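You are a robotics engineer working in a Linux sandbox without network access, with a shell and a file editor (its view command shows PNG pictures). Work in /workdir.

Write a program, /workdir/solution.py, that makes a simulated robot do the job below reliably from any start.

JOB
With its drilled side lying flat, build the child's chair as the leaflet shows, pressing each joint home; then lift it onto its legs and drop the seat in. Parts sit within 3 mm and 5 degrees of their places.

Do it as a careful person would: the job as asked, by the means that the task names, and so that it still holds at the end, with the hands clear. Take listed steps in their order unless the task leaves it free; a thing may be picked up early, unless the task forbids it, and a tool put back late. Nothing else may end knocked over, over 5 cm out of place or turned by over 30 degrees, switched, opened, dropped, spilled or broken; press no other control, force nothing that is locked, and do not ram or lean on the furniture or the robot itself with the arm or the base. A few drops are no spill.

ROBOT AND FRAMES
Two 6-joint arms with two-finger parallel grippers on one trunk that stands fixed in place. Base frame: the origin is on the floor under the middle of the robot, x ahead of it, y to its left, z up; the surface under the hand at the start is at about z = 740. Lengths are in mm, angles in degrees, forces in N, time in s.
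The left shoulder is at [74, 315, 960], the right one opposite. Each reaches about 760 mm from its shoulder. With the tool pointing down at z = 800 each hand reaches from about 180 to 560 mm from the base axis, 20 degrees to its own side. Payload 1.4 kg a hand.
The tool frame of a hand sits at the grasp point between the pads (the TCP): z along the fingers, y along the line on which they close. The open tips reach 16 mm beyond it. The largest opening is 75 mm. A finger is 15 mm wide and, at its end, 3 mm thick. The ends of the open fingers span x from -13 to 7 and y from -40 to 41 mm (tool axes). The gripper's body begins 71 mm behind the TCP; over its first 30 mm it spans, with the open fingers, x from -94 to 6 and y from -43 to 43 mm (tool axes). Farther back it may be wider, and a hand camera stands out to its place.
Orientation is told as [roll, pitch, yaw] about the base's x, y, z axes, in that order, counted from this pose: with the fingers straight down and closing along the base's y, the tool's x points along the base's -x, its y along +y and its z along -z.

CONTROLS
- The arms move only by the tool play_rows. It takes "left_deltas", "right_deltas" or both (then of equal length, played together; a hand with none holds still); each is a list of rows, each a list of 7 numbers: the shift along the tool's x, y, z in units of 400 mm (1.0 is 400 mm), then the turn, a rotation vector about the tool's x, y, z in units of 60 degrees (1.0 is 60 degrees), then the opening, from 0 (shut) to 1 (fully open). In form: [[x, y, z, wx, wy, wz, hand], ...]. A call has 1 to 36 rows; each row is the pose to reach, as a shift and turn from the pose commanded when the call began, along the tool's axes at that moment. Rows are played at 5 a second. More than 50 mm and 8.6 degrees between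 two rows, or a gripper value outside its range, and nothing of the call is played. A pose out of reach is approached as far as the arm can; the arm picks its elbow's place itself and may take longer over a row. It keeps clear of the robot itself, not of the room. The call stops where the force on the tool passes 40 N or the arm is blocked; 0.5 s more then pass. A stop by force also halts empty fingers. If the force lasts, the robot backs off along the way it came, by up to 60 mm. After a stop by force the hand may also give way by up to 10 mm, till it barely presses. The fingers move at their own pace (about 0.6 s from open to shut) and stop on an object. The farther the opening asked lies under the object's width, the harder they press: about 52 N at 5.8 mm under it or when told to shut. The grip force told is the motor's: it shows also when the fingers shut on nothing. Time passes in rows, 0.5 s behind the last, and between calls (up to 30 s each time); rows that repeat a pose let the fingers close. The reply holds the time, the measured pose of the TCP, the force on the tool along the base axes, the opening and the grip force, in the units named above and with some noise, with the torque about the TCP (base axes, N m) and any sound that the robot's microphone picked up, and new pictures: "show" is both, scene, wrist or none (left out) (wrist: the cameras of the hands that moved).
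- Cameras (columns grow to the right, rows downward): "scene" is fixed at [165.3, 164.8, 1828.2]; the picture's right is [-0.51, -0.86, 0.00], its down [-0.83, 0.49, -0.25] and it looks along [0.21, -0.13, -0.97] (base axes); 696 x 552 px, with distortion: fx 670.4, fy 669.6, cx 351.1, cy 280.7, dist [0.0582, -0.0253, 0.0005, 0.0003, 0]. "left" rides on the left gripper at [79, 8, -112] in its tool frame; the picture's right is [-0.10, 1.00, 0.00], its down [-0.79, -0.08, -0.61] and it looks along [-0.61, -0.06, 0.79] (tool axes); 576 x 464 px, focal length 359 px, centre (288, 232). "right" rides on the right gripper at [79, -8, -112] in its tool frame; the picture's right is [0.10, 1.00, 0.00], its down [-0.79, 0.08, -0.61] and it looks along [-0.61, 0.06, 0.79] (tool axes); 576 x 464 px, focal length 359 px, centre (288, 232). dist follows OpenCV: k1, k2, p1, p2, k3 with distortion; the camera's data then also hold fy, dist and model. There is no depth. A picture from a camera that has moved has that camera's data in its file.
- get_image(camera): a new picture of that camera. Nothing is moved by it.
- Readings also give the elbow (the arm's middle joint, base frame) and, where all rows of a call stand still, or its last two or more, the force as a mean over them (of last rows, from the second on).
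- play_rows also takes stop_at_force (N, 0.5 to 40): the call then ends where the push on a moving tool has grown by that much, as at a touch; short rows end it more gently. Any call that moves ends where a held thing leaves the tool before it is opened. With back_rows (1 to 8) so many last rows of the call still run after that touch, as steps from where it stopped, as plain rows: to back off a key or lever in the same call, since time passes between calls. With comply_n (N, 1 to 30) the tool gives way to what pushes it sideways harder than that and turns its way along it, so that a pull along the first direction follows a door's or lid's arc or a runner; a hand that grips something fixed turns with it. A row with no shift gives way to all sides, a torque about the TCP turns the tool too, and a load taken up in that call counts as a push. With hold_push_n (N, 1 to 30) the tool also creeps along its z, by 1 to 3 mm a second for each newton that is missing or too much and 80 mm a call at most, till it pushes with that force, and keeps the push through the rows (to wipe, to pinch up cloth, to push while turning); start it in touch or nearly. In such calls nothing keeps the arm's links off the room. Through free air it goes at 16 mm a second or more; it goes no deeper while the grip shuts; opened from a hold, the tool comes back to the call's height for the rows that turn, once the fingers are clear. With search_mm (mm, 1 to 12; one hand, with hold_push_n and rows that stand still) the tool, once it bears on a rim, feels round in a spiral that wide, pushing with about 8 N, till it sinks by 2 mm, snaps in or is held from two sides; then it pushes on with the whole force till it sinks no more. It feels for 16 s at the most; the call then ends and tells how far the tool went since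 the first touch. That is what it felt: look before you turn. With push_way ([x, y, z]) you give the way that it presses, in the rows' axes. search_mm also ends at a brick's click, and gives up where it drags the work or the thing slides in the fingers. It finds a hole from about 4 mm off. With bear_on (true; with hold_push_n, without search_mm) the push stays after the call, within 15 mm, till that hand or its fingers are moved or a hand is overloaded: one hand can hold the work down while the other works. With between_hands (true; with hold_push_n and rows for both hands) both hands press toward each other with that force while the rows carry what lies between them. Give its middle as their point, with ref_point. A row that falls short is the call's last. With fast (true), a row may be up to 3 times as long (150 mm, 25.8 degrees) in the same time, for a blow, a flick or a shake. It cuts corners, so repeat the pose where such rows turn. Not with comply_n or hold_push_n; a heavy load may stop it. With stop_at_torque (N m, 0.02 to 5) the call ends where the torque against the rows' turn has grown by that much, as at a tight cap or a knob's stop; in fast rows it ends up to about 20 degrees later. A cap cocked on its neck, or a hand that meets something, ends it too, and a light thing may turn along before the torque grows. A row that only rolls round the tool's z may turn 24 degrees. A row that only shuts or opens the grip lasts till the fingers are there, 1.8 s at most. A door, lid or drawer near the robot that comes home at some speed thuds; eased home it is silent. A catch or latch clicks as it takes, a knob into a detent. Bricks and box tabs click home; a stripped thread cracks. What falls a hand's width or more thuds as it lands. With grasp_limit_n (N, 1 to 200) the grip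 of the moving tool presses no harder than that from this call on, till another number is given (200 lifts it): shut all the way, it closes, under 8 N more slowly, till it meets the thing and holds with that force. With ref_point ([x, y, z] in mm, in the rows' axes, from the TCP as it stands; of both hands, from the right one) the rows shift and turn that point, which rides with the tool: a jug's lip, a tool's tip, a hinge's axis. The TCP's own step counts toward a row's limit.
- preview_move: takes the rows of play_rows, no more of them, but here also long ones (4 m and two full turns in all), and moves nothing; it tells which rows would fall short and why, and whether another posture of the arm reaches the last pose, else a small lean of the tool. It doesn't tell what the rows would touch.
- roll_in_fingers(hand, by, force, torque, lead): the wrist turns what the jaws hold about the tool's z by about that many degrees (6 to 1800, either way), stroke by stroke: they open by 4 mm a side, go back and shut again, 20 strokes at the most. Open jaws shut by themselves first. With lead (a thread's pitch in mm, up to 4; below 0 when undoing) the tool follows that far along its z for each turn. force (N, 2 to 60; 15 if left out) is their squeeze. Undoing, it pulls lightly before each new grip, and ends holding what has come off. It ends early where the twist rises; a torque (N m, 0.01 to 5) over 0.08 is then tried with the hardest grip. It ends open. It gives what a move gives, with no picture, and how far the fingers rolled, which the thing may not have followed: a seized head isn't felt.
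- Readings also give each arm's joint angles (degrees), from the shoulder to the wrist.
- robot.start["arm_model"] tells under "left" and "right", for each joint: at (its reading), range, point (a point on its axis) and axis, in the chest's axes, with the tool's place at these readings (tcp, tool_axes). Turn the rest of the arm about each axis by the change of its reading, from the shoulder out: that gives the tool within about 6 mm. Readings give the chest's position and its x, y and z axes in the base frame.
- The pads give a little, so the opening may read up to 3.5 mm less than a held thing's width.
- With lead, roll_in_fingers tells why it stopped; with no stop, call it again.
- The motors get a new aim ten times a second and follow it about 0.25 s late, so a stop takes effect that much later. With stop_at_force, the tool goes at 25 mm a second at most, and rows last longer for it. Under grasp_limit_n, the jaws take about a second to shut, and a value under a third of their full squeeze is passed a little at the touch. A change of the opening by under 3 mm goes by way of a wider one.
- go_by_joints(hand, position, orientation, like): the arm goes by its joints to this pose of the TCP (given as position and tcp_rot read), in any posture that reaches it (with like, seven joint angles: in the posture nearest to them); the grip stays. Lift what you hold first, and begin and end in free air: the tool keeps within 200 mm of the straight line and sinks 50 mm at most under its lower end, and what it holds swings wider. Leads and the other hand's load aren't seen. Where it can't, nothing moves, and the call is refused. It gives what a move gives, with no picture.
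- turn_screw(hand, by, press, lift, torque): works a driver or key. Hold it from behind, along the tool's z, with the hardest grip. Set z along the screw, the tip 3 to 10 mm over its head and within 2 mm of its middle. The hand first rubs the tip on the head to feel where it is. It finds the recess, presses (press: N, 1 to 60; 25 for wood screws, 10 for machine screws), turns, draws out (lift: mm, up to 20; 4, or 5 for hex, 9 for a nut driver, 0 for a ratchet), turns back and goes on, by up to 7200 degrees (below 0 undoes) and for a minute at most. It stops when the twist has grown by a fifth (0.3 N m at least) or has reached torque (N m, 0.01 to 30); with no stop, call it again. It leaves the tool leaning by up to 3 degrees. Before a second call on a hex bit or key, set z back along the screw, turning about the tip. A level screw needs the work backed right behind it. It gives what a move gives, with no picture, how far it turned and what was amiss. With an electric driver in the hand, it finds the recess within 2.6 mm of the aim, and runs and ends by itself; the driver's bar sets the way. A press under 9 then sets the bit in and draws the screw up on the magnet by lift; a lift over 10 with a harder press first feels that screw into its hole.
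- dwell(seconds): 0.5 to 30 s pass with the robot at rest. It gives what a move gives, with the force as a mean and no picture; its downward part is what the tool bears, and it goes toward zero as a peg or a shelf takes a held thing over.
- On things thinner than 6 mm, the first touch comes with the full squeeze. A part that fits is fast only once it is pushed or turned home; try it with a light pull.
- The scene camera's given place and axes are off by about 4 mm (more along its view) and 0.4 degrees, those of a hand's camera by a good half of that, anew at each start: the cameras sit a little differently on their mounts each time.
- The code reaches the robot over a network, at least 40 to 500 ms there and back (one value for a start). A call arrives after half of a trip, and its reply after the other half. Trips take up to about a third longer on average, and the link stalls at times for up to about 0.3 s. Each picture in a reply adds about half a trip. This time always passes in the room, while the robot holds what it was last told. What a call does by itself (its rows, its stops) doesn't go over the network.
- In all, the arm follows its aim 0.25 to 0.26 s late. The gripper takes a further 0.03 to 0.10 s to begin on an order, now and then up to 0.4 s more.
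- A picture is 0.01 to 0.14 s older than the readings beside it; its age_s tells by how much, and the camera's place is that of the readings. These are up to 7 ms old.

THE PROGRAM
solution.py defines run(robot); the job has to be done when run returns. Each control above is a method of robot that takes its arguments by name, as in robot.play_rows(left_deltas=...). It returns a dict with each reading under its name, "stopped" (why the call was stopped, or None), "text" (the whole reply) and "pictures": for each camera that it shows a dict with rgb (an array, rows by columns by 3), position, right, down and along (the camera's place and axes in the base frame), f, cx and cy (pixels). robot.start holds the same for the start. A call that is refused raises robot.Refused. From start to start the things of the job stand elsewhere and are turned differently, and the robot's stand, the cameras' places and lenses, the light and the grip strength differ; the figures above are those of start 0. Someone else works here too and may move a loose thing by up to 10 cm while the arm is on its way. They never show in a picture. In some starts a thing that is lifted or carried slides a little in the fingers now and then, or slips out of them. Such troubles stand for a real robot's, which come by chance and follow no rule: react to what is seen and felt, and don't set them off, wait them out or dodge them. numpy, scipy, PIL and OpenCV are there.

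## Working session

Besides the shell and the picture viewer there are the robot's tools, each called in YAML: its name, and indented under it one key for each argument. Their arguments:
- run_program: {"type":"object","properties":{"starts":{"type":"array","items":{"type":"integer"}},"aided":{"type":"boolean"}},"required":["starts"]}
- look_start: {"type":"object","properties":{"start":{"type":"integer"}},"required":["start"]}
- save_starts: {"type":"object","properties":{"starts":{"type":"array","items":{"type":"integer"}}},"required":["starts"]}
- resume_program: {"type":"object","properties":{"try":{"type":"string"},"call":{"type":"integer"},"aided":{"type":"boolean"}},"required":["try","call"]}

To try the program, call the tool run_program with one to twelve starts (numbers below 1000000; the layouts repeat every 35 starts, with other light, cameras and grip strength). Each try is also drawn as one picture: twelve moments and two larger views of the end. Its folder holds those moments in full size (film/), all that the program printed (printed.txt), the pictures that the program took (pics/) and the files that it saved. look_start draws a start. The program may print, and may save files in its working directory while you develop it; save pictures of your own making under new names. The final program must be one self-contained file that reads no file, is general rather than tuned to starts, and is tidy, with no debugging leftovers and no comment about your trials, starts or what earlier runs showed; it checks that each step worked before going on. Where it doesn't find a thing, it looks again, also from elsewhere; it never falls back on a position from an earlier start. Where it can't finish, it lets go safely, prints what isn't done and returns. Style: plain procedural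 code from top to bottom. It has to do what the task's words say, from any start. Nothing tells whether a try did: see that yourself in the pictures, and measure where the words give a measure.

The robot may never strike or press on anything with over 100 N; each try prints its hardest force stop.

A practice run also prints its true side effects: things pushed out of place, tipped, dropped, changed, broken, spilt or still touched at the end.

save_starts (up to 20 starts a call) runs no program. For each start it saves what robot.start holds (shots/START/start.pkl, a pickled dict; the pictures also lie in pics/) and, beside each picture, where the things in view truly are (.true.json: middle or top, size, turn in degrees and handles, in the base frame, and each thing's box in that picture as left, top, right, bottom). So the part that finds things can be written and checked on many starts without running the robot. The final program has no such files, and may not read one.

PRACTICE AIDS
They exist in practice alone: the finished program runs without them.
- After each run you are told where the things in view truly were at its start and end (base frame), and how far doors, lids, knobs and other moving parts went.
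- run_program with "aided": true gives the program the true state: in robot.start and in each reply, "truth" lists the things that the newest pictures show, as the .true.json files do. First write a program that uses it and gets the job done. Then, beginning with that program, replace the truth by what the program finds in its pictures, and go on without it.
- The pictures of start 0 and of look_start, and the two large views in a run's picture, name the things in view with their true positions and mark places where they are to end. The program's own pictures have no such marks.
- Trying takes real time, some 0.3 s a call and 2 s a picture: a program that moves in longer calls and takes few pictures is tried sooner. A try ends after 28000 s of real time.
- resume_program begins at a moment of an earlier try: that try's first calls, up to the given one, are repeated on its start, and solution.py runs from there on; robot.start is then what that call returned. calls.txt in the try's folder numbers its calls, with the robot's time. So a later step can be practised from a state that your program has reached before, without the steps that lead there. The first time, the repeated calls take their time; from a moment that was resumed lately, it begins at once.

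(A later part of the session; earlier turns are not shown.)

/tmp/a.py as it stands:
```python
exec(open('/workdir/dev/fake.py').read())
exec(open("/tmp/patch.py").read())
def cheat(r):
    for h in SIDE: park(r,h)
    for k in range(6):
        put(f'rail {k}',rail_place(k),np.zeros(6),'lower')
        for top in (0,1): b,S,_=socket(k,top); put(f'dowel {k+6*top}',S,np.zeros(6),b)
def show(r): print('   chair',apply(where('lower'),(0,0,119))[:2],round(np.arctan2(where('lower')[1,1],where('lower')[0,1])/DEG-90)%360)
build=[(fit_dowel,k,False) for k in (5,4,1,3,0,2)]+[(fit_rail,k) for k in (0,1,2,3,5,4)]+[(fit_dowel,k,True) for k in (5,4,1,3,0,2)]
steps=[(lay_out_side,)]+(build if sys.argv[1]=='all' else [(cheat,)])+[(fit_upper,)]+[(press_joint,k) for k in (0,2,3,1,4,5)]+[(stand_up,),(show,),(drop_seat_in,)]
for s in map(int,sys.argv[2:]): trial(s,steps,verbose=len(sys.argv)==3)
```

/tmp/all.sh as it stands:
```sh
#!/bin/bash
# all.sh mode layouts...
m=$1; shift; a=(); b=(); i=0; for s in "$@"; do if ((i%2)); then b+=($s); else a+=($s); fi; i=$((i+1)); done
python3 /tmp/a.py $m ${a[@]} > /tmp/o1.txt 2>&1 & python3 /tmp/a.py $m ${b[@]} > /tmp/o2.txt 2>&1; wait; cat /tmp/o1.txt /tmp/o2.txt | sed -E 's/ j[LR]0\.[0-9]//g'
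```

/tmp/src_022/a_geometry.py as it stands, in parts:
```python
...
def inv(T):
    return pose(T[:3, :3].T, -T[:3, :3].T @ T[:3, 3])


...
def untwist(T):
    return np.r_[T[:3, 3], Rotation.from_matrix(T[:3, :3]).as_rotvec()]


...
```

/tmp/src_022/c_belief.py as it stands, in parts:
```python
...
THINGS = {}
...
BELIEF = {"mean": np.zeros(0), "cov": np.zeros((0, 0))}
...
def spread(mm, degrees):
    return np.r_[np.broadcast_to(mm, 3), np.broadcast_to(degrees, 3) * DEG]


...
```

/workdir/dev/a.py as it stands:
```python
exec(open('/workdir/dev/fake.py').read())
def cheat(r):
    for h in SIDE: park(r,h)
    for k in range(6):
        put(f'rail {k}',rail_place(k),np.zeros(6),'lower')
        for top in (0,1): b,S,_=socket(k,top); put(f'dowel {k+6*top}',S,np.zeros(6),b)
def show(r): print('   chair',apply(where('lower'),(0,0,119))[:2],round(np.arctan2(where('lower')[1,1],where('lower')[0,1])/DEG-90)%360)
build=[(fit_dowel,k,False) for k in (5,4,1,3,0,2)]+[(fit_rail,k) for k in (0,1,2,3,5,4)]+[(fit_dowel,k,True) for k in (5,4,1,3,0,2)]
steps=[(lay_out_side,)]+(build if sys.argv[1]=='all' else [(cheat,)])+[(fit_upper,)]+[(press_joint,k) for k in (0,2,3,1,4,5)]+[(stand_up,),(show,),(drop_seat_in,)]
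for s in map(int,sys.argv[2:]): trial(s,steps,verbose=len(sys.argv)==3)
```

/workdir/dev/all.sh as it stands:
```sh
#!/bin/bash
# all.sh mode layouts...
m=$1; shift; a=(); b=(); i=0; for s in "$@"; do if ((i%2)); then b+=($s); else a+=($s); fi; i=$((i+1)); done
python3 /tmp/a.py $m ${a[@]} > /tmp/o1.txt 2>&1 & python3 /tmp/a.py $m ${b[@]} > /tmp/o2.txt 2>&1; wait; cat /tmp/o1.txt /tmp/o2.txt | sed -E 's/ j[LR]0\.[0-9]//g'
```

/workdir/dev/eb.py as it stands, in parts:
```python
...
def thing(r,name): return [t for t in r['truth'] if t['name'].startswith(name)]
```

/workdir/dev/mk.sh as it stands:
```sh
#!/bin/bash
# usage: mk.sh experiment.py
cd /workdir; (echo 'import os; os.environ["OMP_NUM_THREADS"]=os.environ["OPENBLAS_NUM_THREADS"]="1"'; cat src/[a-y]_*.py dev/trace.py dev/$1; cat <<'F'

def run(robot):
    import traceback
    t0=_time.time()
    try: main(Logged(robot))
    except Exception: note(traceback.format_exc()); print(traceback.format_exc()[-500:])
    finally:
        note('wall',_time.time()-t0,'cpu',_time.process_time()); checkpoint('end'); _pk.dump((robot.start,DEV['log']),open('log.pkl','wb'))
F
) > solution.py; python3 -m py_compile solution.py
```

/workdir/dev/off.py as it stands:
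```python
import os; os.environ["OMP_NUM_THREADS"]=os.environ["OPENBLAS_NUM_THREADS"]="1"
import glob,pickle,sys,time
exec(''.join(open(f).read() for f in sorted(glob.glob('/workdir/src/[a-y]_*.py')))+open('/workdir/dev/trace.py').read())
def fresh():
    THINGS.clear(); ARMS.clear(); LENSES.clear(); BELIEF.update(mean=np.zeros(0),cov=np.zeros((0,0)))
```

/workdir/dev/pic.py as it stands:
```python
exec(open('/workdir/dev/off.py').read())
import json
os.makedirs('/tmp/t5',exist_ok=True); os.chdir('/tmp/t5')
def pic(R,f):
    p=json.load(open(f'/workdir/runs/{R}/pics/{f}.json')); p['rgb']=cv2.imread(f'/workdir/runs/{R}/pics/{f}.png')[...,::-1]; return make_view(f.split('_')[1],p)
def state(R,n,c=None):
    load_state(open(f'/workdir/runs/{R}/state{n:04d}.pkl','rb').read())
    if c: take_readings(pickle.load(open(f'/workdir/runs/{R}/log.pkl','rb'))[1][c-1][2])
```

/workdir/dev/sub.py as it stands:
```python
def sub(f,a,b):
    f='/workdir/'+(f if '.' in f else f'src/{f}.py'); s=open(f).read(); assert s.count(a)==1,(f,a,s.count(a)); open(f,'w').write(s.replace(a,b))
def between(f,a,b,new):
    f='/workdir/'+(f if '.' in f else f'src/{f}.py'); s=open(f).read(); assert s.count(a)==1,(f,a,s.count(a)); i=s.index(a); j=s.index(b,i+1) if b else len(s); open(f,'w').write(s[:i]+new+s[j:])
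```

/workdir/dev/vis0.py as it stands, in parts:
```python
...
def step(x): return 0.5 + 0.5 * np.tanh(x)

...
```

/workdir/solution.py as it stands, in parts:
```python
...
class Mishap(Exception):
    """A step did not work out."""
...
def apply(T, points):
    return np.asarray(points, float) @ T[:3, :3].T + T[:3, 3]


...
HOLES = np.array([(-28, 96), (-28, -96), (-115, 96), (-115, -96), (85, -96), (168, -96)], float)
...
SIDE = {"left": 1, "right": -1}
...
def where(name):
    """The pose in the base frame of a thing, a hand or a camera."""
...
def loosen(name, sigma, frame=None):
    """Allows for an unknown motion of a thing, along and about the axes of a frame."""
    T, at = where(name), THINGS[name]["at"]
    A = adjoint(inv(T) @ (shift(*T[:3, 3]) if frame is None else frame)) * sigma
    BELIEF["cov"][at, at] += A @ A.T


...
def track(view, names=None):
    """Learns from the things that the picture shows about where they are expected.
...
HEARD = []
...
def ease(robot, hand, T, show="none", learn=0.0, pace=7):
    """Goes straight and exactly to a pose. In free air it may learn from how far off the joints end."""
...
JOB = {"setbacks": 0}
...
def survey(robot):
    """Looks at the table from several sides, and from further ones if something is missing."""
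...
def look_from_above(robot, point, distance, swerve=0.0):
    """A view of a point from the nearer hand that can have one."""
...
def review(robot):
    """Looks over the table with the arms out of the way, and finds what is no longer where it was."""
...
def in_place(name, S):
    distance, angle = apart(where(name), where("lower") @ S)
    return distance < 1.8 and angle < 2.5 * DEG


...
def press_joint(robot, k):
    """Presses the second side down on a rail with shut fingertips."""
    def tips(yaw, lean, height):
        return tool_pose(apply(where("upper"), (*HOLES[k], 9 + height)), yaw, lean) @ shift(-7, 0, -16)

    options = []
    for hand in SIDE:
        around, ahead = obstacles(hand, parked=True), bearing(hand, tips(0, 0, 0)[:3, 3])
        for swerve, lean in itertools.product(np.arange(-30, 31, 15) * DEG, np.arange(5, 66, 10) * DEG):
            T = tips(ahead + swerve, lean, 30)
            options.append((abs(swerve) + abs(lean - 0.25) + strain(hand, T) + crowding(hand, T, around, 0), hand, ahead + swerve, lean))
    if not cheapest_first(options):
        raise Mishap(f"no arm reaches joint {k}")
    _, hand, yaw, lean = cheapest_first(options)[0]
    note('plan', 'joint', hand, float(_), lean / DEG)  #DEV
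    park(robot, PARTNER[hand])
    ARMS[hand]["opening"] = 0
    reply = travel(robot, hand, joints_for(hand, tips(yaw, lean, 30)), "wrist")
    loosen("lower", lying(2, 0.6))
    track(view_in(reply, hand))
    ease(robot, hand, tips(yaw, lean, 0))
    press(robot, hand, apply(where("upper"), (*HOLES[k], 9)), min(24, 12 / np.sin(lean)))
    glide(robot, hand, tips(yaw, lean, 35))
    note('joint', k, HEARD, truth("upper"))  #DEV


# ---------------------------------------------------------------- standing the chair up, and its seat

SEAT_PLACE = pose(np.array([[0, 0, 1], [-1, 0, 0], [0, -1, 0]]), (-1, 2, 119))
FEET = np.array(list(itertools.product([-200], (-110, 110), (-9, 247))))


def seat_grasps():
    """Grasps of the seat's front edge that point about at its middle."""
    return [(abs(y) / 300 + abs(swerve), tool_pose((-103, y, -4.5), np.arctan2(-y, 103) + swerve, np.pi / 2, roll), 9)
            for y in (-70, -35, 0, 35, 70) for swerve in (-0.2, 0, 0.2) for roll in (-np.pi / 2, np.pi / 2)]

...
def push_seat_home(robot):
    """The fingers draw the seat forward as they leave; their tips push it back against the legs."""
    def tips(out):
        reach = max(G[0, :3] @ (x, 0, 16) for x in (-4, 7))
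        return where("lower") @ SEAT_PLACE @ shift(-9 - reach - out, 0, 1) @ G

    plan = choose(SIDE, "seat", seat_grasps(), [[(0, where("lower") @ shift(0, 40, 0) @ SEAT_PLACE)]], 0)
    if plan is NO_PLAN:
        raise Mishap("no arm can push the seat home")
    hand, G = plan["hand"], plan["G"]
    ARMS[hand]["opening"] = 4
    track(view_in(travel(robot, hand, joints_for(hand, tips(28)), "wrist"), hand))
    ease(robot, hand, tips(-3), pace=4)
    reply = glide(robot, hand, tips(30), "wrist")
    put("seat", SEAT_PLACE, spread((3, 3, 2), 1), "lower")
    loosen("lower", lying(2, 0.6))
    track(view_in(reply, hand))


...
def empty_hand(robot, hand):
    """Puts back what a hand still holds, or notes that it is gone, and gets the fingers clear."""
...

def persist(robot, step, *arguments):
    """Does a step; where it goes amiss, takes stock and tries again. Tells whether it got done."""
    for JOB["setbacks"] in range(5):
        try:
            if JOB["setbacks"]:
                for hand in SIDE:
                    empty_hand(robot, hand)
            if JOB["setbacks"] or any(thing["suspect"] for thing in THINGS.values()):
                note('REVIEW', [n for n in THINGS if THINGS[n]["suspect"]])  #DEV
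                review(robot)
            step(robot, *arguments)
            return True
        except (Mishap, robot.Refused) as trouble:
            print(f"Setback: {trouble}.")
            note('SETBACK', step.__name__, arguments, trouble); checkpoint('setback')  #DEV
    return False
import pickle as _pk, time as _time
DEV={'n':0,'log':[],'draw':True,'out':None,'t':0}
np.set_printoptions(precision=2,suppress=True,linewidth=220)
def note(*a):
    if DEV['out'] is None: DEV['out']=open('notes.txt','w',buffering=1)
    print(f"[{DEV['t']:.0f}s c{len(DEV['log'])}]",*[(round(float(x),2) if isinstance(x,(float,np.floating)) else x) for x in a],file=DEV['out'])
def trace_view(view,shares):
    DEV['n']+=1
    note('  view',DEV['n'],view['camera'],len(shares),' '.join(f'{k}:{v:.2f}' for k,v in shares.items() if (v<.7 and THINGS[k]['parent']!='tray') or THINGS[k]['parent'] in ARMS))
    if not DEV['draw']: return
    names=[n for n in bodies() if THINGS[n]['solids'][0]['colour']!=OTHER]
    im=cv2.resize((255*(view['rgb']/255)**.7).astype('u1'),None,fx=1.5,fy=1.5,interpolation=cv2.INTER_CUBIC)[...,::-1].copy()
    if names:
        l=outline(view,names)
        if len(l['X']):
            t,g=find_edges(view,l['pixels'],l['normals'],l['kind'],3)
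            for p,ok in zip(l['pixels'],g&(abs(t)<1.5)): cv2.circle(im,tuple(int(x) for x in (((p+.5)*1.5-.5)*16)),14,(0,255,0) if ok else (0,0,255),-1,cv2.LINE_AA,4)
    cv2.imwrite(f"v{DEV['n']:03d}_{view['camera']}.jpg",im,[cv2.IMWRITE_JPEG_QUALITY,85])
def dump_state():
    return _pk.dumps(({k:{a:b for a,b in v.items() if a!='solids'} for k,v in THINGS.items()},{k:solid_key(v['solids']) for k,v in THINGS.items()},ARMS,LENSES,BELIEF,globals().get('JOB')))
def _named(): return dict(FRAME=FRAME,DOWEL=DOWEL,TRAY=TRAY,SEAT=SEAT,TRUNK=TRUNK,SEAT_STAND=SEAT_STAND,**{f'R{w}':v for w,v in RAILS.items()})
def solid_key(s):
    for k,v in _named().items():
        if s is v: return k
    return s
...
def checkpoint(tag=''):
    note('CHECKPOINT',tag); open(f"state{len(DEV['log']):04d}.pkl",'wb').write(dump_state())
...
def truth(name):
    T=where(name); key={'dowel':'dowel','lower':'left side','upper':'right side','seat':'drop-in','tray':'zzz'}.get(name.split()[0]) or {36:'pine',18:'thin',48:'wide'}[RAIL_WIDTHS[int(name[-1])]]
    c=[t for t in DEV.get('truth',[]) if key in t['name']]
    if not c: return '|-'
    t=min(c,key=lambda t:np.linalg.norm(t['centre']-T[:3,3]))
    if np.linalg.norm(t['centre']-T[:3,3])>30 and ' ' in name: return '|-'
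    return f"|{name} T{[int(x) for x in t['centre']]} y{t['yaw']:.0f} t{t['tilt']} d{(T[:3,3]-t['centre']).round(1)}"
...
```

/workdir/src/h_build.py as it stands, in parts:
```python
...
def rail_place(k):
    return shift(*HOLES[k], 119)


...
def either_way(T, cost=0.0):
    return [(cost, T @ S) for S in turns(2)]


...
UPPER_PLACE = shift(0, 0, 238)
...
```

```bash
cd /workdir && grep -h -E "\] upper \[|\] joint" runs/022_*/notes.txt | cut -c1-170; cat > /tmp/s.py <<'E'
exec(open('/workdir/dev/pic.py').read())
for R,n in (('022_start0',472),('022_start7',504),('022_start32',462),('023_start0',61)):
    state(R,n); print(R,untwist(inv(UPPER_PLACE)@THINGS['upper']['T'])/spread(1,1),np.sqrt(np.diag(BELIEF['cov'])[THINGS['upper']['at']])/spread(1,1))
    for k in range(6): print('    ',k,min((untwist(inv(S)@THINGS[f'rail {k}']['T'])/spread(1,1) for _,S in either_way(rail_place(k))),key=lambda v:abs(v[5])))
E
python3 /tmp/s.py; grep -n "#DEV" src/*.py | grep -v -E "^\S+\s+(note|checkpoint|trace_view)\(" ; grep -v -E "cand| ease " runs/022_start0/notes.txt | awk '/STEP fit_rail \(3/{f=1} /STEP fit_rail \(5/{f=0} f' | cut -c1-200
```

```text
[1354s c440] upper ['snap'] [-0.13 -0.1  -0.14 -0.32  0.05 -0.01] |upper T[380, -21, 987] y-90 t0 d[-0.3 -1.4 -0.1] |lower T[380, -21, 749] y-90 t0 d[-0.1 -1.4 -0. ]
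[1372s c446] joint 0 ['snap'] |upper T[380, -21, 987] y-90 t0 d[ 0.4 -1.5  0. ]
[1384s c451] joint 2 ['snap'] |upper T[380, -21, 987] y-90 t0 d[-0.4 -2.   0.2]
[1402s c457] joint 3 ['snap'] |upper T[380, -21, 987] y-90 t0 d[-0.3 -1.7  0.3]
[1414s c462] joint 1 ['snap'] |upper T[380, -21, 987] y-90 t0 d[ 0.3 -2.   0.2]
[1426s c467] joint 4 ['snap'] |upper T[380, -21, 987] y-90 t0 d[ 0.2 -2.2  0.2]
[1438s c472] joint 5 ['snap'] |upper T[380, -21, 987] y-90 t0 d[ 0.6 -2.4  0.2]
[1271s c430] upper ['snap'] [-0.18 -0.06 -0.55 -0.46  0.01  0.13] |- |lower T[377, -17, 749] y-89 t0 d[ 1.8 -5.9  0.1]
[1288s c436] joint 0 ['snap'] |-
[1300s c441] joint 2 ['snap'] |-
[1318s c447] joint 3 ['snap'] |-
[1330s c452] joint 1 ['snap'] |-
[1342s c457] joint 4 ['snap'] |-
[1354s c462] joint 5 ['snap'] |-
[1410s c473] upper ['snap'] [-0.2   0.09 -0.25  0.07  0.14 -0.04] |- |lower T[419, -94, 749] y-87 t0 d[-5.   7.2  0.2]
[1428s c479] joint 0 ['snap'] |-
[1440s c484] joint 2 ['snap'] |-
[1452s c489] joint 3 ['snap'] |-
[1464s c494] joint 1 ['snap'] |-
[1476s c499] joint 4 ['snap'] |-
[1489s c504] joint 5 ['snap'] |-
022_start0 [-0.21 -0.01  0.26 -0.03 -0.04  0.09] [0.14 0.15 0.2  0.06 0.06 0.04]
     0 [ 0.04 -0.07 -0.09 -0.02 -0.01 -0.37]
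     1 [-0.21 -0.1  -0.05  0.07 -0.    0.86]
     2 [-0.17  0.08 -0.12 -0.02 -0.04 -0.08]
     3 [-0.17 -0.26 -0.1  -0.03 -0.05 -0.33]
     4 [ 0.09 -0.17 -0.02  0.03  0.   -0.84]
     5 [ 0.35 -0.06  0.09 -0.   -0.04 -0.47]
022_start7 [-0.16 -0.06  0.01  0.11 -0.16 -0.11] [0.21 0.19 0.25 0.08 0.08 0.05]
     0 [ 0.1  -0.04  0.08 -0.02  0.01 -0.95]
     1 [-0.21 -0.18  0.11  0.05  0.02 -0.23]
     2 [-0.32 -0.01  0.   -0.05  0.02  0.13]
     3 [-0.23 -0.09 -0.09  0.06 -0.04 -0.35]
     4 [-0.07 -0.14  0.11  0.06 -0.   -0.79]
     5 [ 0.29 -0.35  0.   -0.   -0.02 -0.27]
022_start32 [-0.22  0.01  0.33 -0.01 -0.04  0.18] [0.14 0.15 0.18 0.06 0.05 0.04]
     0 [ 0.1  -0.08  0.05 -0.   -0.01  0.38]
     1 [-0.17 -0.15  0.02  0.06 -0.02  0.29]
     2 [-0.26  0.14 -0.09  0.02 -0.07  0.21]
     3 [ 0.21  0.    0.07 -0.06  0.03 -0.28]
     4 [-0.14  0.12  0.04  0.01  0.01 -0.38]
     5 [ 0.38  0.05  0.09  0.03  0.01 -0.39]
023_start0 [-0.07  0.    0.19 -0.02 -0.01  0.09] [0.1  0.12 0.1  0.04 0.03 0.03]
     0 [ 0.01 -0.11 -0.13 -0.04 -0.   -0.49]
     1 [-0.2  -0.09 -0.09  0.07 -0.    0.84]
     2 [-0.18  0.03 -0.14 -0.08 -0.02 -0.12]
     3 [-0.15 -0.19 -0.13  0.03 -0.04 -0.37]
     4 [ 0.11 -0.24 -0.07 -0.01 -0.03 -0.85]
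     5 [ 0.26 -0.04  0.05 -0.01 -0.02 -0.5 ]
src/f_look.py:157:        DEV['survey'] = replies; _pk.dump((robot.start, replies), open('survey.pkl', 'wb'))  #DEV
[611s c194] STEP fit_rail (3,)
[611s c194] plan rail 3 right 1.93 [ 0.91  0.   -0.42] [-11.   0. -30.] [  0.  29. 154.  -7. -67.  93.] [ -1.  18. 143.  -8.  -1.   2.]
[631s c197]   view 107 right 7 
[634s c198]   view 108 right 7 
[634s c198] doubt [0.53 0.11 0.22]
[638s c200] grasped rail 3 17.0 |-
[641s c201]   view 109 right 7 rail 5:0.62 rail 3:1.00 dowel 0:0.67
[641s c201] lifted |- [ 366.59 -306.25  806.46] [ 0.2 -0.3 -1.4] (array([31.29, -0.7 , -3.25]), np.float64(0.384912))
[653s c203]   view 110 right 9 rail 3:1.00
[661s c204]   view 111 left 8 rail 3:1.00
[664s c205]   view 112 right 8 rail 3:1.00
[664s c206]   view 113 left 8 rail 3:1.00
[664s c206] look [1.3  0.39 0.3 ] [0.22 0.24 0.3 ] |- |lower T[381, -21, 749] y-90 t0 d[-0.1 -2.   0.1]
[666s c207]   view 114 right 6 rail 3:1.00
[666s c208]   view 115 left 8 rail 3:1.00
[666s c208] look [-0.83  0.37 -0.4 ] [0.2  0.2  0.27] |- |lower T[381, -21, 749] y-90 t0 d[-0.1 -2.   0.1]
[670s c209] entered [-0.63  0.04  7.87] |-
[672s c210] entered [-0.53  0.09 -2.21] |-
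[675s c212]   view 116 right 7 
[675s c212] left [] [ 0.1   0.42 -0.   -0.17  0.18 89.14] |- |lower T[381, -21, 749] y-90 t0 d[-0.2 -2.4  0.1]
[675s c212] plan rail 3 right 0.45 [ 0.17  0.   -0.98] [  0.   0. 102.] [ 44.  -0. 106.  66.  -8. -42.] [ 40.  -1. 106.  65.   5.  42.]
[692s c215]   view 117 right 10 
[694s c216]   view 118 right 10 
[694s c216] doubt [0.19 5.7  0.85]
[694s c217]   view 119 scene 17 
[694s c217] doubt2 [0.19 5.7  0.85]
[694s c217] SETBACK fit_rail (3,) rail 3 is not where it was
[694s c217] CHECKPOINT setback
[694s c217] REVIEW ['lower']
[700s c219]   view 120 scene 18 
[706s c220]   view 121 right 13 dowel 0:0.69 dowel 5:0.20
[718s c221]   view 122 right 12 
[718s c221] found again lower True [381.04 -22.85 749.05] [380.89 -22.72 749.  ] |lower T[381, -21, 749] y-90 t0 d[-0.1 -1.7  0. ]
[718s c221] plan rail 3 right 0.63 [ 0.5   0.   -0.87] [  0.   0. 102.] [ 34. -12. 118.  54. -26. -49.] [ 49. -13. 119.  52.  21.  47.]
[722s c222]   view 123 right 13 
[725s c223]   view 124 right 13 
[725s c223] doubt [0.12 0.95 0.35]
[730s c225] grasped rail 3 17.0 |rail 3 T[265, -117, 869] y179 t0 d[ 0.1 -0.6 -0.3]
[740s c228]   view 125 right 7 rail 3:1.00
[740s c228] twisted [ 0.79  0.71  5.71  0.09  0.17 -0.25] |rail 3 T[265, -116, 874] y89 t0 d[ 0.7 -1.2 -0.1] |lower T[381, -21, 749] y-90 t0 d[-0.3 -1.9  0. ]
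[745s c230]    >> heard: snap
[745s c230] press 12 [ 0.11 -0.97  9.56] [ 262.89 -118.79  967.11]
[750s c233]   view 126 right 10 tray:0.67
[750s c233] left ['snap'] [-0.02 -0.18 -0.04  0.04 -0.   -0.46] |rail 3 T[265, -117, 868] y89 t0 d[-0.4 -1.2  0.2] |lower T[380, -22, 749] y-90 t0 d[ 0.4 -1.1  0.1]
[750s c233] CHECKPOINT fit_rail
```

```bash
cd /workdir && cat > /tmp/e.py <<'E'
exec(open('/workdir/dev/sub.py').read())
sub('h_build','ease(robot, hand, tips(-3), pace=4)','ease(robot, hand, tips(-6), pace=4)')
sub('h_build','''    note('joint', k, HEARD, truth("upper"))  #DEV
''','''    note('joint', k, HEARD, truth("upper"))  #DEV


def press_joints(robot):
    for k in (0, 2, 3, 1, 4, 5):
        press_joint(robot, k)
    loosen("upper", spread((0, 0, 0.5), (0.15, 0.15, 0)))
    track(look_from_above(robot, apply(where("upper"), (*HOLES[1], 0)), 280))
    note('pressed', untwist(inv(UPPER_PLACE) @ THINGS["upper"]["T"]) / spread(1, 1))  #DEV
    if not in_place("upper", UPPER_PLACE):
        loosen("upper", spread((0, 0, 3), (1, 1, 0)))
        raise Mishap("the second side does not sit home")
''')
between('i_run','def persist(',None,'''def persist(robot, step, *arguments):
    """Does a step; where it goes amiss, takes stock and tries again. Tells whether it got done."""
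    note('STEP', step.__name__, arguments)  #DEV
    for JOB["setbacks"] in range(6):
        try:
            if JOB["setbacks"]:
                for hand in SIDE:
                    empty_hand(robot, hand)
            if JOB["setbacks"] or any(thing["suspect"] for thing in THINGS.values()):
                note('REVIEW', [n for n in THINGS if THINGS[n]["suspect"]])  #DEV
                review(robot)
            step(robot, *arguments)
            checkpoint(step.__name__)  #DEV
            return True
        except (Mishap, robot.Refused) as trouble:
            print(f"Setback: {trouble}.")
            note('SETBACK', step.__name__, arguments, trouble); checkpoint('setback')  #DEV
    return False


def stand_back(robot):
    """Puts down what the hands still hold and takes them out of the way."""
    for move, hand in itertools.product((empty_hand, empty_hand, park), SIDE):
        try:
            move(robot, hand)
        except (Mishap, robot.Refused) as trouble:
            print(f"While standing back: {trouble}.")


def run(robot):
    stages = [("lay out the drilled side", lay_out_side, [()]),
              ("put six dowels in it", fit_dowel, [(k, False) for k in (5, 4, 1, 3, 0, 2)]),
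              ("press on the seat rails", fit_rail, [(0,), (1,)]),
              ("press on the stretchers", fit_rail, [(2,), (3,)]),
              ("press on the back rails", fit_rail, [(5,), (4,)]),
              ("put six dowels in the rails", fit_dowel, [(k, True) for k in (5, 4, 1, 3, 0, 2)]),
              ("put on the second side", fit_upper, [()]),
              ("press its joints home", press_joints, [()]),
              ("lift the chair onto its legs", stand_up, [()]),
              ("drop the seat in", drop_seat_in, [()])]
    try:
        survey(robot)
    except (Mishap, robot.Refused) as trouble:
        print(f"Not done: the whole job ({trouble}).")
        return
    try:
        while stages and all(persist(robot, stages[0][1], *arguments) for arguments in stages[0][2]):
            stages.pop(0)
    finally:
        stand_back(robot)
    print("Not done: " + "; ".join(words for words, _, _ in stages) + "." if stages else "The chair stands, with its seat in.")
''')
E
python3 /tmp/e.py; echo "main = run" > dev/full.py; cat > dev/final.sh <<'E'
#!/bin/bash
cd /workdir; cat src/[a-y]_*.py | grep -v '#DEV' > /tmp/final.py && python3 - <<'F'
import re
s=open('/tmp/final.py').read().rstrip()+'\n'
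open('/workdir/solution.py','w').write(s)
F
python3 -m py_compile solution.py && ! grep -n -E "note\(|checkpoint|truth|DEV" solution.py; wc solution.py
E
chmod +x dev/final.sh; dev/final.sh; python3 -m pyflakes solution.py 2>&1 | head; sed -i '2d' /tmp/a.py; /tmp/all.sh all 18 11; dev/mk.sh full.py
```

```text
  2193  13304 100833 solution.py
python3.13: No module named pyflakes
   chair [540.  40.] 45
18 [624. 124.] ok 87s sim 1234 lL1.3 dL0.6 dL0.1 dL0.2 dL0.2 dL0.2 dL0.3 rR1.7 rL0.3 rR1.7 rL0.4 rR2.3 rR1.7 rR2.3 rR1.0 rR2.7 rL1.3 dL1.9 dL1.2 dL1.1 dL1.0 dL1.0 dL1.0 uL1.1 xR1.2 xL1.4 xL1.4 lL1.4 sR1.4
   plan lower left 1.2818052856755435 [-0. -0. -1.] [-28. -21.  11.] [-45.  48.  89.  36.   9.  46.] [-37.  66.  53.  56.  10.  58.]
   plan dowel 0 left 0.6134139678682273 [ 1.  0. -1.] [-5.  0. 25.] [ -2.  39. 103.   3.   1.   0.] [-37.  71.  43.  32.  -2.  -3.]
   plan dowel 1 left 0.12208862305299464 [ 0.  0. -1.] [-3.  0. 25.] [ 2. 45. 89. 22.  3.  4.] [-41.  61.  59.  36.   4.   6.]
   plan dowel 2 left 0.15875022995072874 [ 0.  0. -1.] [-3.  0. 25.] [ 6. 46. 88. 22.  5.  8.] [-50.  43.  92.  21.   6.  12.]
   plan dowel 3 left 0.2093829434734535 [ 0.  0. -1.] [-3.  0. 25.] [10. 46. 86. 23.  6. 11.] [-58.  35. 107.  15.   9.  18.]
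   plan dowel 4 left 0.21428028698414697 [ 0.  0. -1.] [-3.  0. 25.] [-2. 55. 70. 30.  1.  1.] [-30.  21. 129.   5.   2.   2.]
   plan dowel 5 left 0.27579530091800886 [ 0.  0. -1.] [-3.  0. 25.] [ 2. 55. 70. 30.  3.  4.] [-35.  11. 143.   7.  18.  40.]
   plan rail 0 right 1.6699617272892837 [ 1.  0. -1.] [-2.  0.  0.] [ 72.  60.  66.  56.  58. -93.] [ 31.  29. 129.  -1.  24.  35.]
   plan rail 0 left 0.25234966633361444 [ 0.  0. -1.] [  0.   0. 102.] [-31.  10.  97.  55.  -3. -13.] [-32.  11.  96.  57.  -8. -28.]
   plan rail 1 right 1.6566215163858393 [ 1.  0. -1.] [-2.  0.  0.] [ 60.  31. 112.  43.  48. -88.] [ 17.  27. 145. -30.  13.  12.]
   plan rail 1 left 0.4323064740989857 [ 0.  0. -1.] [  0.   0. 102.] [-53.  31.  71.  51.  -9. -17.] [-55.  38.  59.  66. -22. -49.]
   plan rail 2 right 2.3098539033094108 [ 1.  0. -0.] [-11.   0.  90.] [  85.   40.   97.   33.   77. -106.] [  7.  18. 142.  11.   5.   8.]
   plan rail 3 right 1.6751306100243188 [ 1.  0. -1.] [-11.   0.  60.] [  79.    1.  144.   25.   56. -107.] [ -3.  19. 150. -18.   4.   3.]
   plan rail 5 right 2.325139559087653 [ 1.  0. -1.] [0. 0. 0.] [ 40.  67.  46.  68.  47. -95.] [-25.  26. 145. -28. -12. -14.]
   plan rail 5 right 0.9711800855244965 [ 0.  1. -0.] [  0.   0. 102.] [ 18.  23. 106. -11. -23.  -9.] [ 10.  51.  52.  57. -65. -61.]
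   plan rail 4 right 2.6747645072588133 [ 1.  0. -1.] [0. 0. 0.] [  9.  58.  70.  67. -52.  81.] [-12.  26. 136. -10.  -4.  -9.]
   plan rail 4 left 1.313331877784106 [-1.  0. -1.] [  0.   0. 102.] [-37.  47.  48.  52.  25.  33.] [-47.  52.  39.  61. -26. -37.]
   plan dowel 6 left 1.8556365094252798 [ 1.  0. -1.] [-7.  0. 23.] [ 14.  47. 101. -13.  37.  31.] [-38.  42.  61.  23.  -4.  -2.]
   plan dowel 7 left 1.2374021933657087 [ 1.  0. -1.] [-6.  0. 24.] [  7.  45. 100.  -8.  -4.  -3.] [-41.  33.  68.  34.   5.   5.]
   plan dowel 8 left 1.1001394230126844 [ 1.  0. -1.] [-5.  0. 25.] [-2. 57. 70. 19.  1.  1.] [-51.  23.  78.  45.  -2.  -3.]
   plan dowel 9 left 0.9743633022600771 [ 1.  0. -1.] [-5.  0. 25.] [ 2. 57. 70. 19.  3.  4.] [-57.  13.  91.  43.  12.  17.]
   plan dowel 10 left 0.9961951261365879 [ 1.  0. -1.] [-5.  0. 25.] [ 5. 58. 69. 19.  5.  7.] [-34.  -4. 109.  42.  -9. -13.]
   plan dowel 11 left 1.0335770378481575 [ 1.  0. -1.] [-5.  0. 25.] [ 7. 59. 67. 21. -3. -4.] [-46. -18. 120.  48. -15. -24.]
   plan upper left 1.0815500307608255 [-0. -0. -1.] [-28. -18.  10.] [-39.  22.  76.  62.  25.  49.] [ -1.  42. 101.  37.  32.  91.]
   plan joint left 0.1889750620297195 25.0
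   plan joint left 0.1926251901126528 25.0
   plan joint right 0.2501324346622368 25.0
   plan joint right 0.27823576694942254 25.0
   plan joint right 0.3608652381980153 35.0
   plan joint right 0.5353981633974483 45.0
    x right 1.2037584980997542 [ 0. -0. -1.] [-28. -34. 238.] [  6.  58.  83. -45. -58.  91.] [41.  7. 88. 74. 20. 44.]
    x left 1.4288617130167391 [ 0. -1. -1.] [-28. -34. 238.] [-59.  59.  81. -50. -70.  93.] [-40.  24.  68.  67.  26.  48.]
    x left 1.4288617130167391 [ 0. -1. -1.] [-28. -34. 238.] [-59.  59.  81. -50. -70.  93.] [-40.  24.  68.  67.  26.  48.]
   plan lower left 1.4288617130167391 [ 0. -1. -1.] [-28. -34. 238.] [-59.  65.  80. -55. -70.  93.] [-40.  23.  78.  58.  26.  48.]
   plan seat right 1.3993041510131776 [ 1.  1. -0.] [-103.  -70.   -4.] [ -20.   50.  115.  -31.  -60. -107.] [ 65.  38. 105. -29.  65. -64.] [ 68.  39. 101. -25.  68. -61.]
   chair [450. 120.] 105
11 [419. 235.] ok 82s sim 1362 dL0.4 dL0.2 dL0.2 dL0.2 dL0.2 dL0.3 rL3.1 rL0.5 rL2.1 rR0.4 rL2.6 rL0.5 rR1.0 rR1.2 rR0.7 rR1.6 rR0.5 rR0.4 rR1.4 rR0.5 dL1.9 dL1.2 dL1.1 dL0.9 dL0.9 dL0.9 uL1.1 xR1.6 lL0.3 xR1.6 lR1.6 sR1.3
   plan dowel 0 left 0.4261513333679626 [ 1.  0. -1.] [-5.  0. 25.] [  6.  22. 130.  -8.   6.   4.] [-37.  62.  57.  25.  -1.  -7.]
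   plan dowel 1 left 0.15894382228512505 [ 0.  0. -1.] [-3.  0. 25.] [ 11.  27. 117.  10.   7.   8.] [-41.  54.  68.  31.   4.   2.]
   plan dowel 2 left 0.1862750399537605 [ 0.  0. -1.] [-3.  0. 25.] [ 14.  28. 116.  10.   2.  -2.] [-50.  38.  98.  18.   7.   7.]
   plan dowel 3 left 0.22574487729459133 [ 0.  0. -1.] [-3.  0. 25.] [ 19.  29. 113.  11.   5.   2.] [-59.  30. 112.  12.   9.  13.]
   plan dowel 4 left 0.22589277126018936 [ 0.  0. -1.] [-3.  0. 25.] [  5.  34. 106.  14.   5.   3.] [-30.  16. 134.   3.   3.  -1.]
   plan dowel 5 left 0.30806996728338853 [ 0.  0. -1.] [-3.  0. 25.] [  9.  34. 104.  15.   7.   7.] [-35.   5. 147.   6.  19.  36.]
   plan rail 0 left 3.0915889937779615 [ 1.  0. -0.] [ -2.   0. -30.] [ -4.  19. 154. -47.  68.  35.] [-68.  51.  86.  36. -11. 110.]
   plan rail 0 left 0.4617994629383888 [ 0.  0. -1.] [  0.   0. 102.] [-28.   6.  98.  60.  18.  44.] [-31.   5. 100.  56.  -7. -31.]
   plan rail 1 left 2.0933739379149707 [ 1.  0. -1.] [ -2.   0. -60.] [-31.  70.  59.  69.  56. -68.] [-60.  66.  53.  40. -27. -55.]
   plan rail 1 right 0.35707722842427153 [-0.  0. -1.] [  0.   0. 102.] [40. 14. 92. 56. -4. -7.] [42. 16. 88. 61. 11. 37.]
   plan rail 2 left 2.571137193565588 [ 1.  0. -0.] [-11.   0. -30.] [ -6.   3. 154.   8.  67.  73.] [-72.  78.  35.  58. -21. 107.]
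   plan rail 2 left 0.5068280162964908 [ 0.  0. -1.] [  0.   0. 102.] [-42.  -3. 107.  67.  10.  46.] [-38.  -3. 107.  66.  -3. -38.]
   plan rail 3 right 1.0005605372715949 [-1.  0.  0.] [11. -0.  0.] [-25.  53.  79.  49.  -2. -29.] [ 10.  22. 136.  23.  -2.   7.]
   plan rail 3 right 1.1911436714324661 [ 1.  0. -1.] [-11.   0.  60.] [  81.    0.  137.   35.   42. -106.] [-42.  27. 141. -23. -31. -36.]
   plan rail 5 right 0.6682439407302453 [-1.  0.  0.] [0. 0. 0.] [-44.  22. 135.  24.  -2.  86.] [ -8.  29. 122.  29.  -2. -13.]
   plan rail 5 right 1.5913221384222775 [ 1.  0. -0.] [ 0.  0. 60.] [ 25.  29. 126. -60.  -7.  -3.] [-12.  29. 124.  30.   3. -62.]
   plan rail 5 right 0.5196843937557355 [ 1.  0. -1.] [  0.   0. 102.] [26. 34. 69. 38. -4. -5.] [31. 38. 63. 45. 17. 22.]
   plan rail 4 right 0.40491610813146584 [-1.  0.  0.] [0. 0. 0.] [  2.  29. 122.  30.  -2. -71.] [ -1.  24. 131.  26.  -2.  -5.]
   plan rail 4 right 1.4413065549969861 [ 1.  0. -0.] [0. 0. 0.] [ 19.  28. 135. -52. -41. -15.] [-21.  29. 128.  24. -17.  85.]
   plan rail 4 right 0.509438372232714 [ 0.  0. -1.] [  0.   0. 102.] [ 28.  28.  74.  53. -17. -31.] [35. 28. 73. 54. 15. 28.]
   plan dowel 6 left 1.8912684433924842 [ 1.  0. -1.] [-7.  0. 23.] [ 25.  34. 122. -17.  45.  38.] [-38.  35.  69.  20.  -4.  -6.]
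   plan dowel 7 left 1.172095402792966 [ 1.  0. -1.] [-6.  0. 24.] [ 17.  30. 125. -21.   4.   0.] [-47.  31.  68.  39. -19. -25.]
   plan dowel 8 left 1.1152490974326128 [ 1.  0. -1.] [-5.  0. 25.] [  5.  36. 105.   2.   6.   3.] [-52.  17.  83.  43.  -1.  -7.]
   plan dowel 9 left 0.9003112587246458 [ 0.  0. -1.] [-3.  0. 25.] [ 9. 42. 90. 21.  6.  6.] [-59.  16.  81.  57.   9.  13.]
   plan dowel 10 left 0.8590780328578629 [ 0.  0. -1.] [-3.  0. 25.] [13. 44. 88. 23.  8. 10.] [-30.  -2. 102.  53.   3.  -1.]
   plan dowel 11 left 0.8869014165405817 [ 0.  0. -1.] [-3.  0. 25.] [15. 45. 86. 23.  3. -1.] [-39. -17. 115.  56.   6.   4.]
   plan upper left 1.088096082103167 [-0. -0. -1.] [-28. -18.  10.] [-39.  16.  82.  60.  26.  45.] [  7.  30. 121.  32.  33.  97.]
   plan joint left 0.1877305687314579 25.0
   plan joint left 0.19942566790941385 25.0
   plan joint right 0.19262087961573376 25.0
   plan joint right 0.19977611646240812 25.0
   plan joint right 0.3608652381980153 35.0
   plan joint right 0.5353981633974483 45.0
    x right 1.5753591564772298 [ 0. -1. -1.] [-28. -34. 238.] [ 18.  49. 101. -59. -57.  88.] [46. 13. 81. 72. 27. 58.]
   plan lower left 0.32 [ 0. -1. -1.] [-28. -34. 238.] [-55.  27.  70.  55. -16. -34.] [-40.  17.  84.  56.  27.  44.]
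    x right 1.5753591564772298 [ 0. -1. -1.] [-28. -34. 238.] [ 18.  49. 101. -59. -57.  88.] [46. 13. 81. 72. 27. 58.]
   plan lower right 1.5753591564772298 [ 0. -1. -1.] [-28. -34. 238.] [ 18.  56. 100. -64. -57.  88.] [46. 12. 91. 63. 27. 58.]
   plan seat right 1.2889938983152955 [ 1.  0. -0.] [-103.    0.   -5.] [ 21.  26. 135. -20.  12. -77.] [ 72.  27. 106.  -3.  48. -61.] [ 76.  24. 110.  -1.  51. -57.]
```

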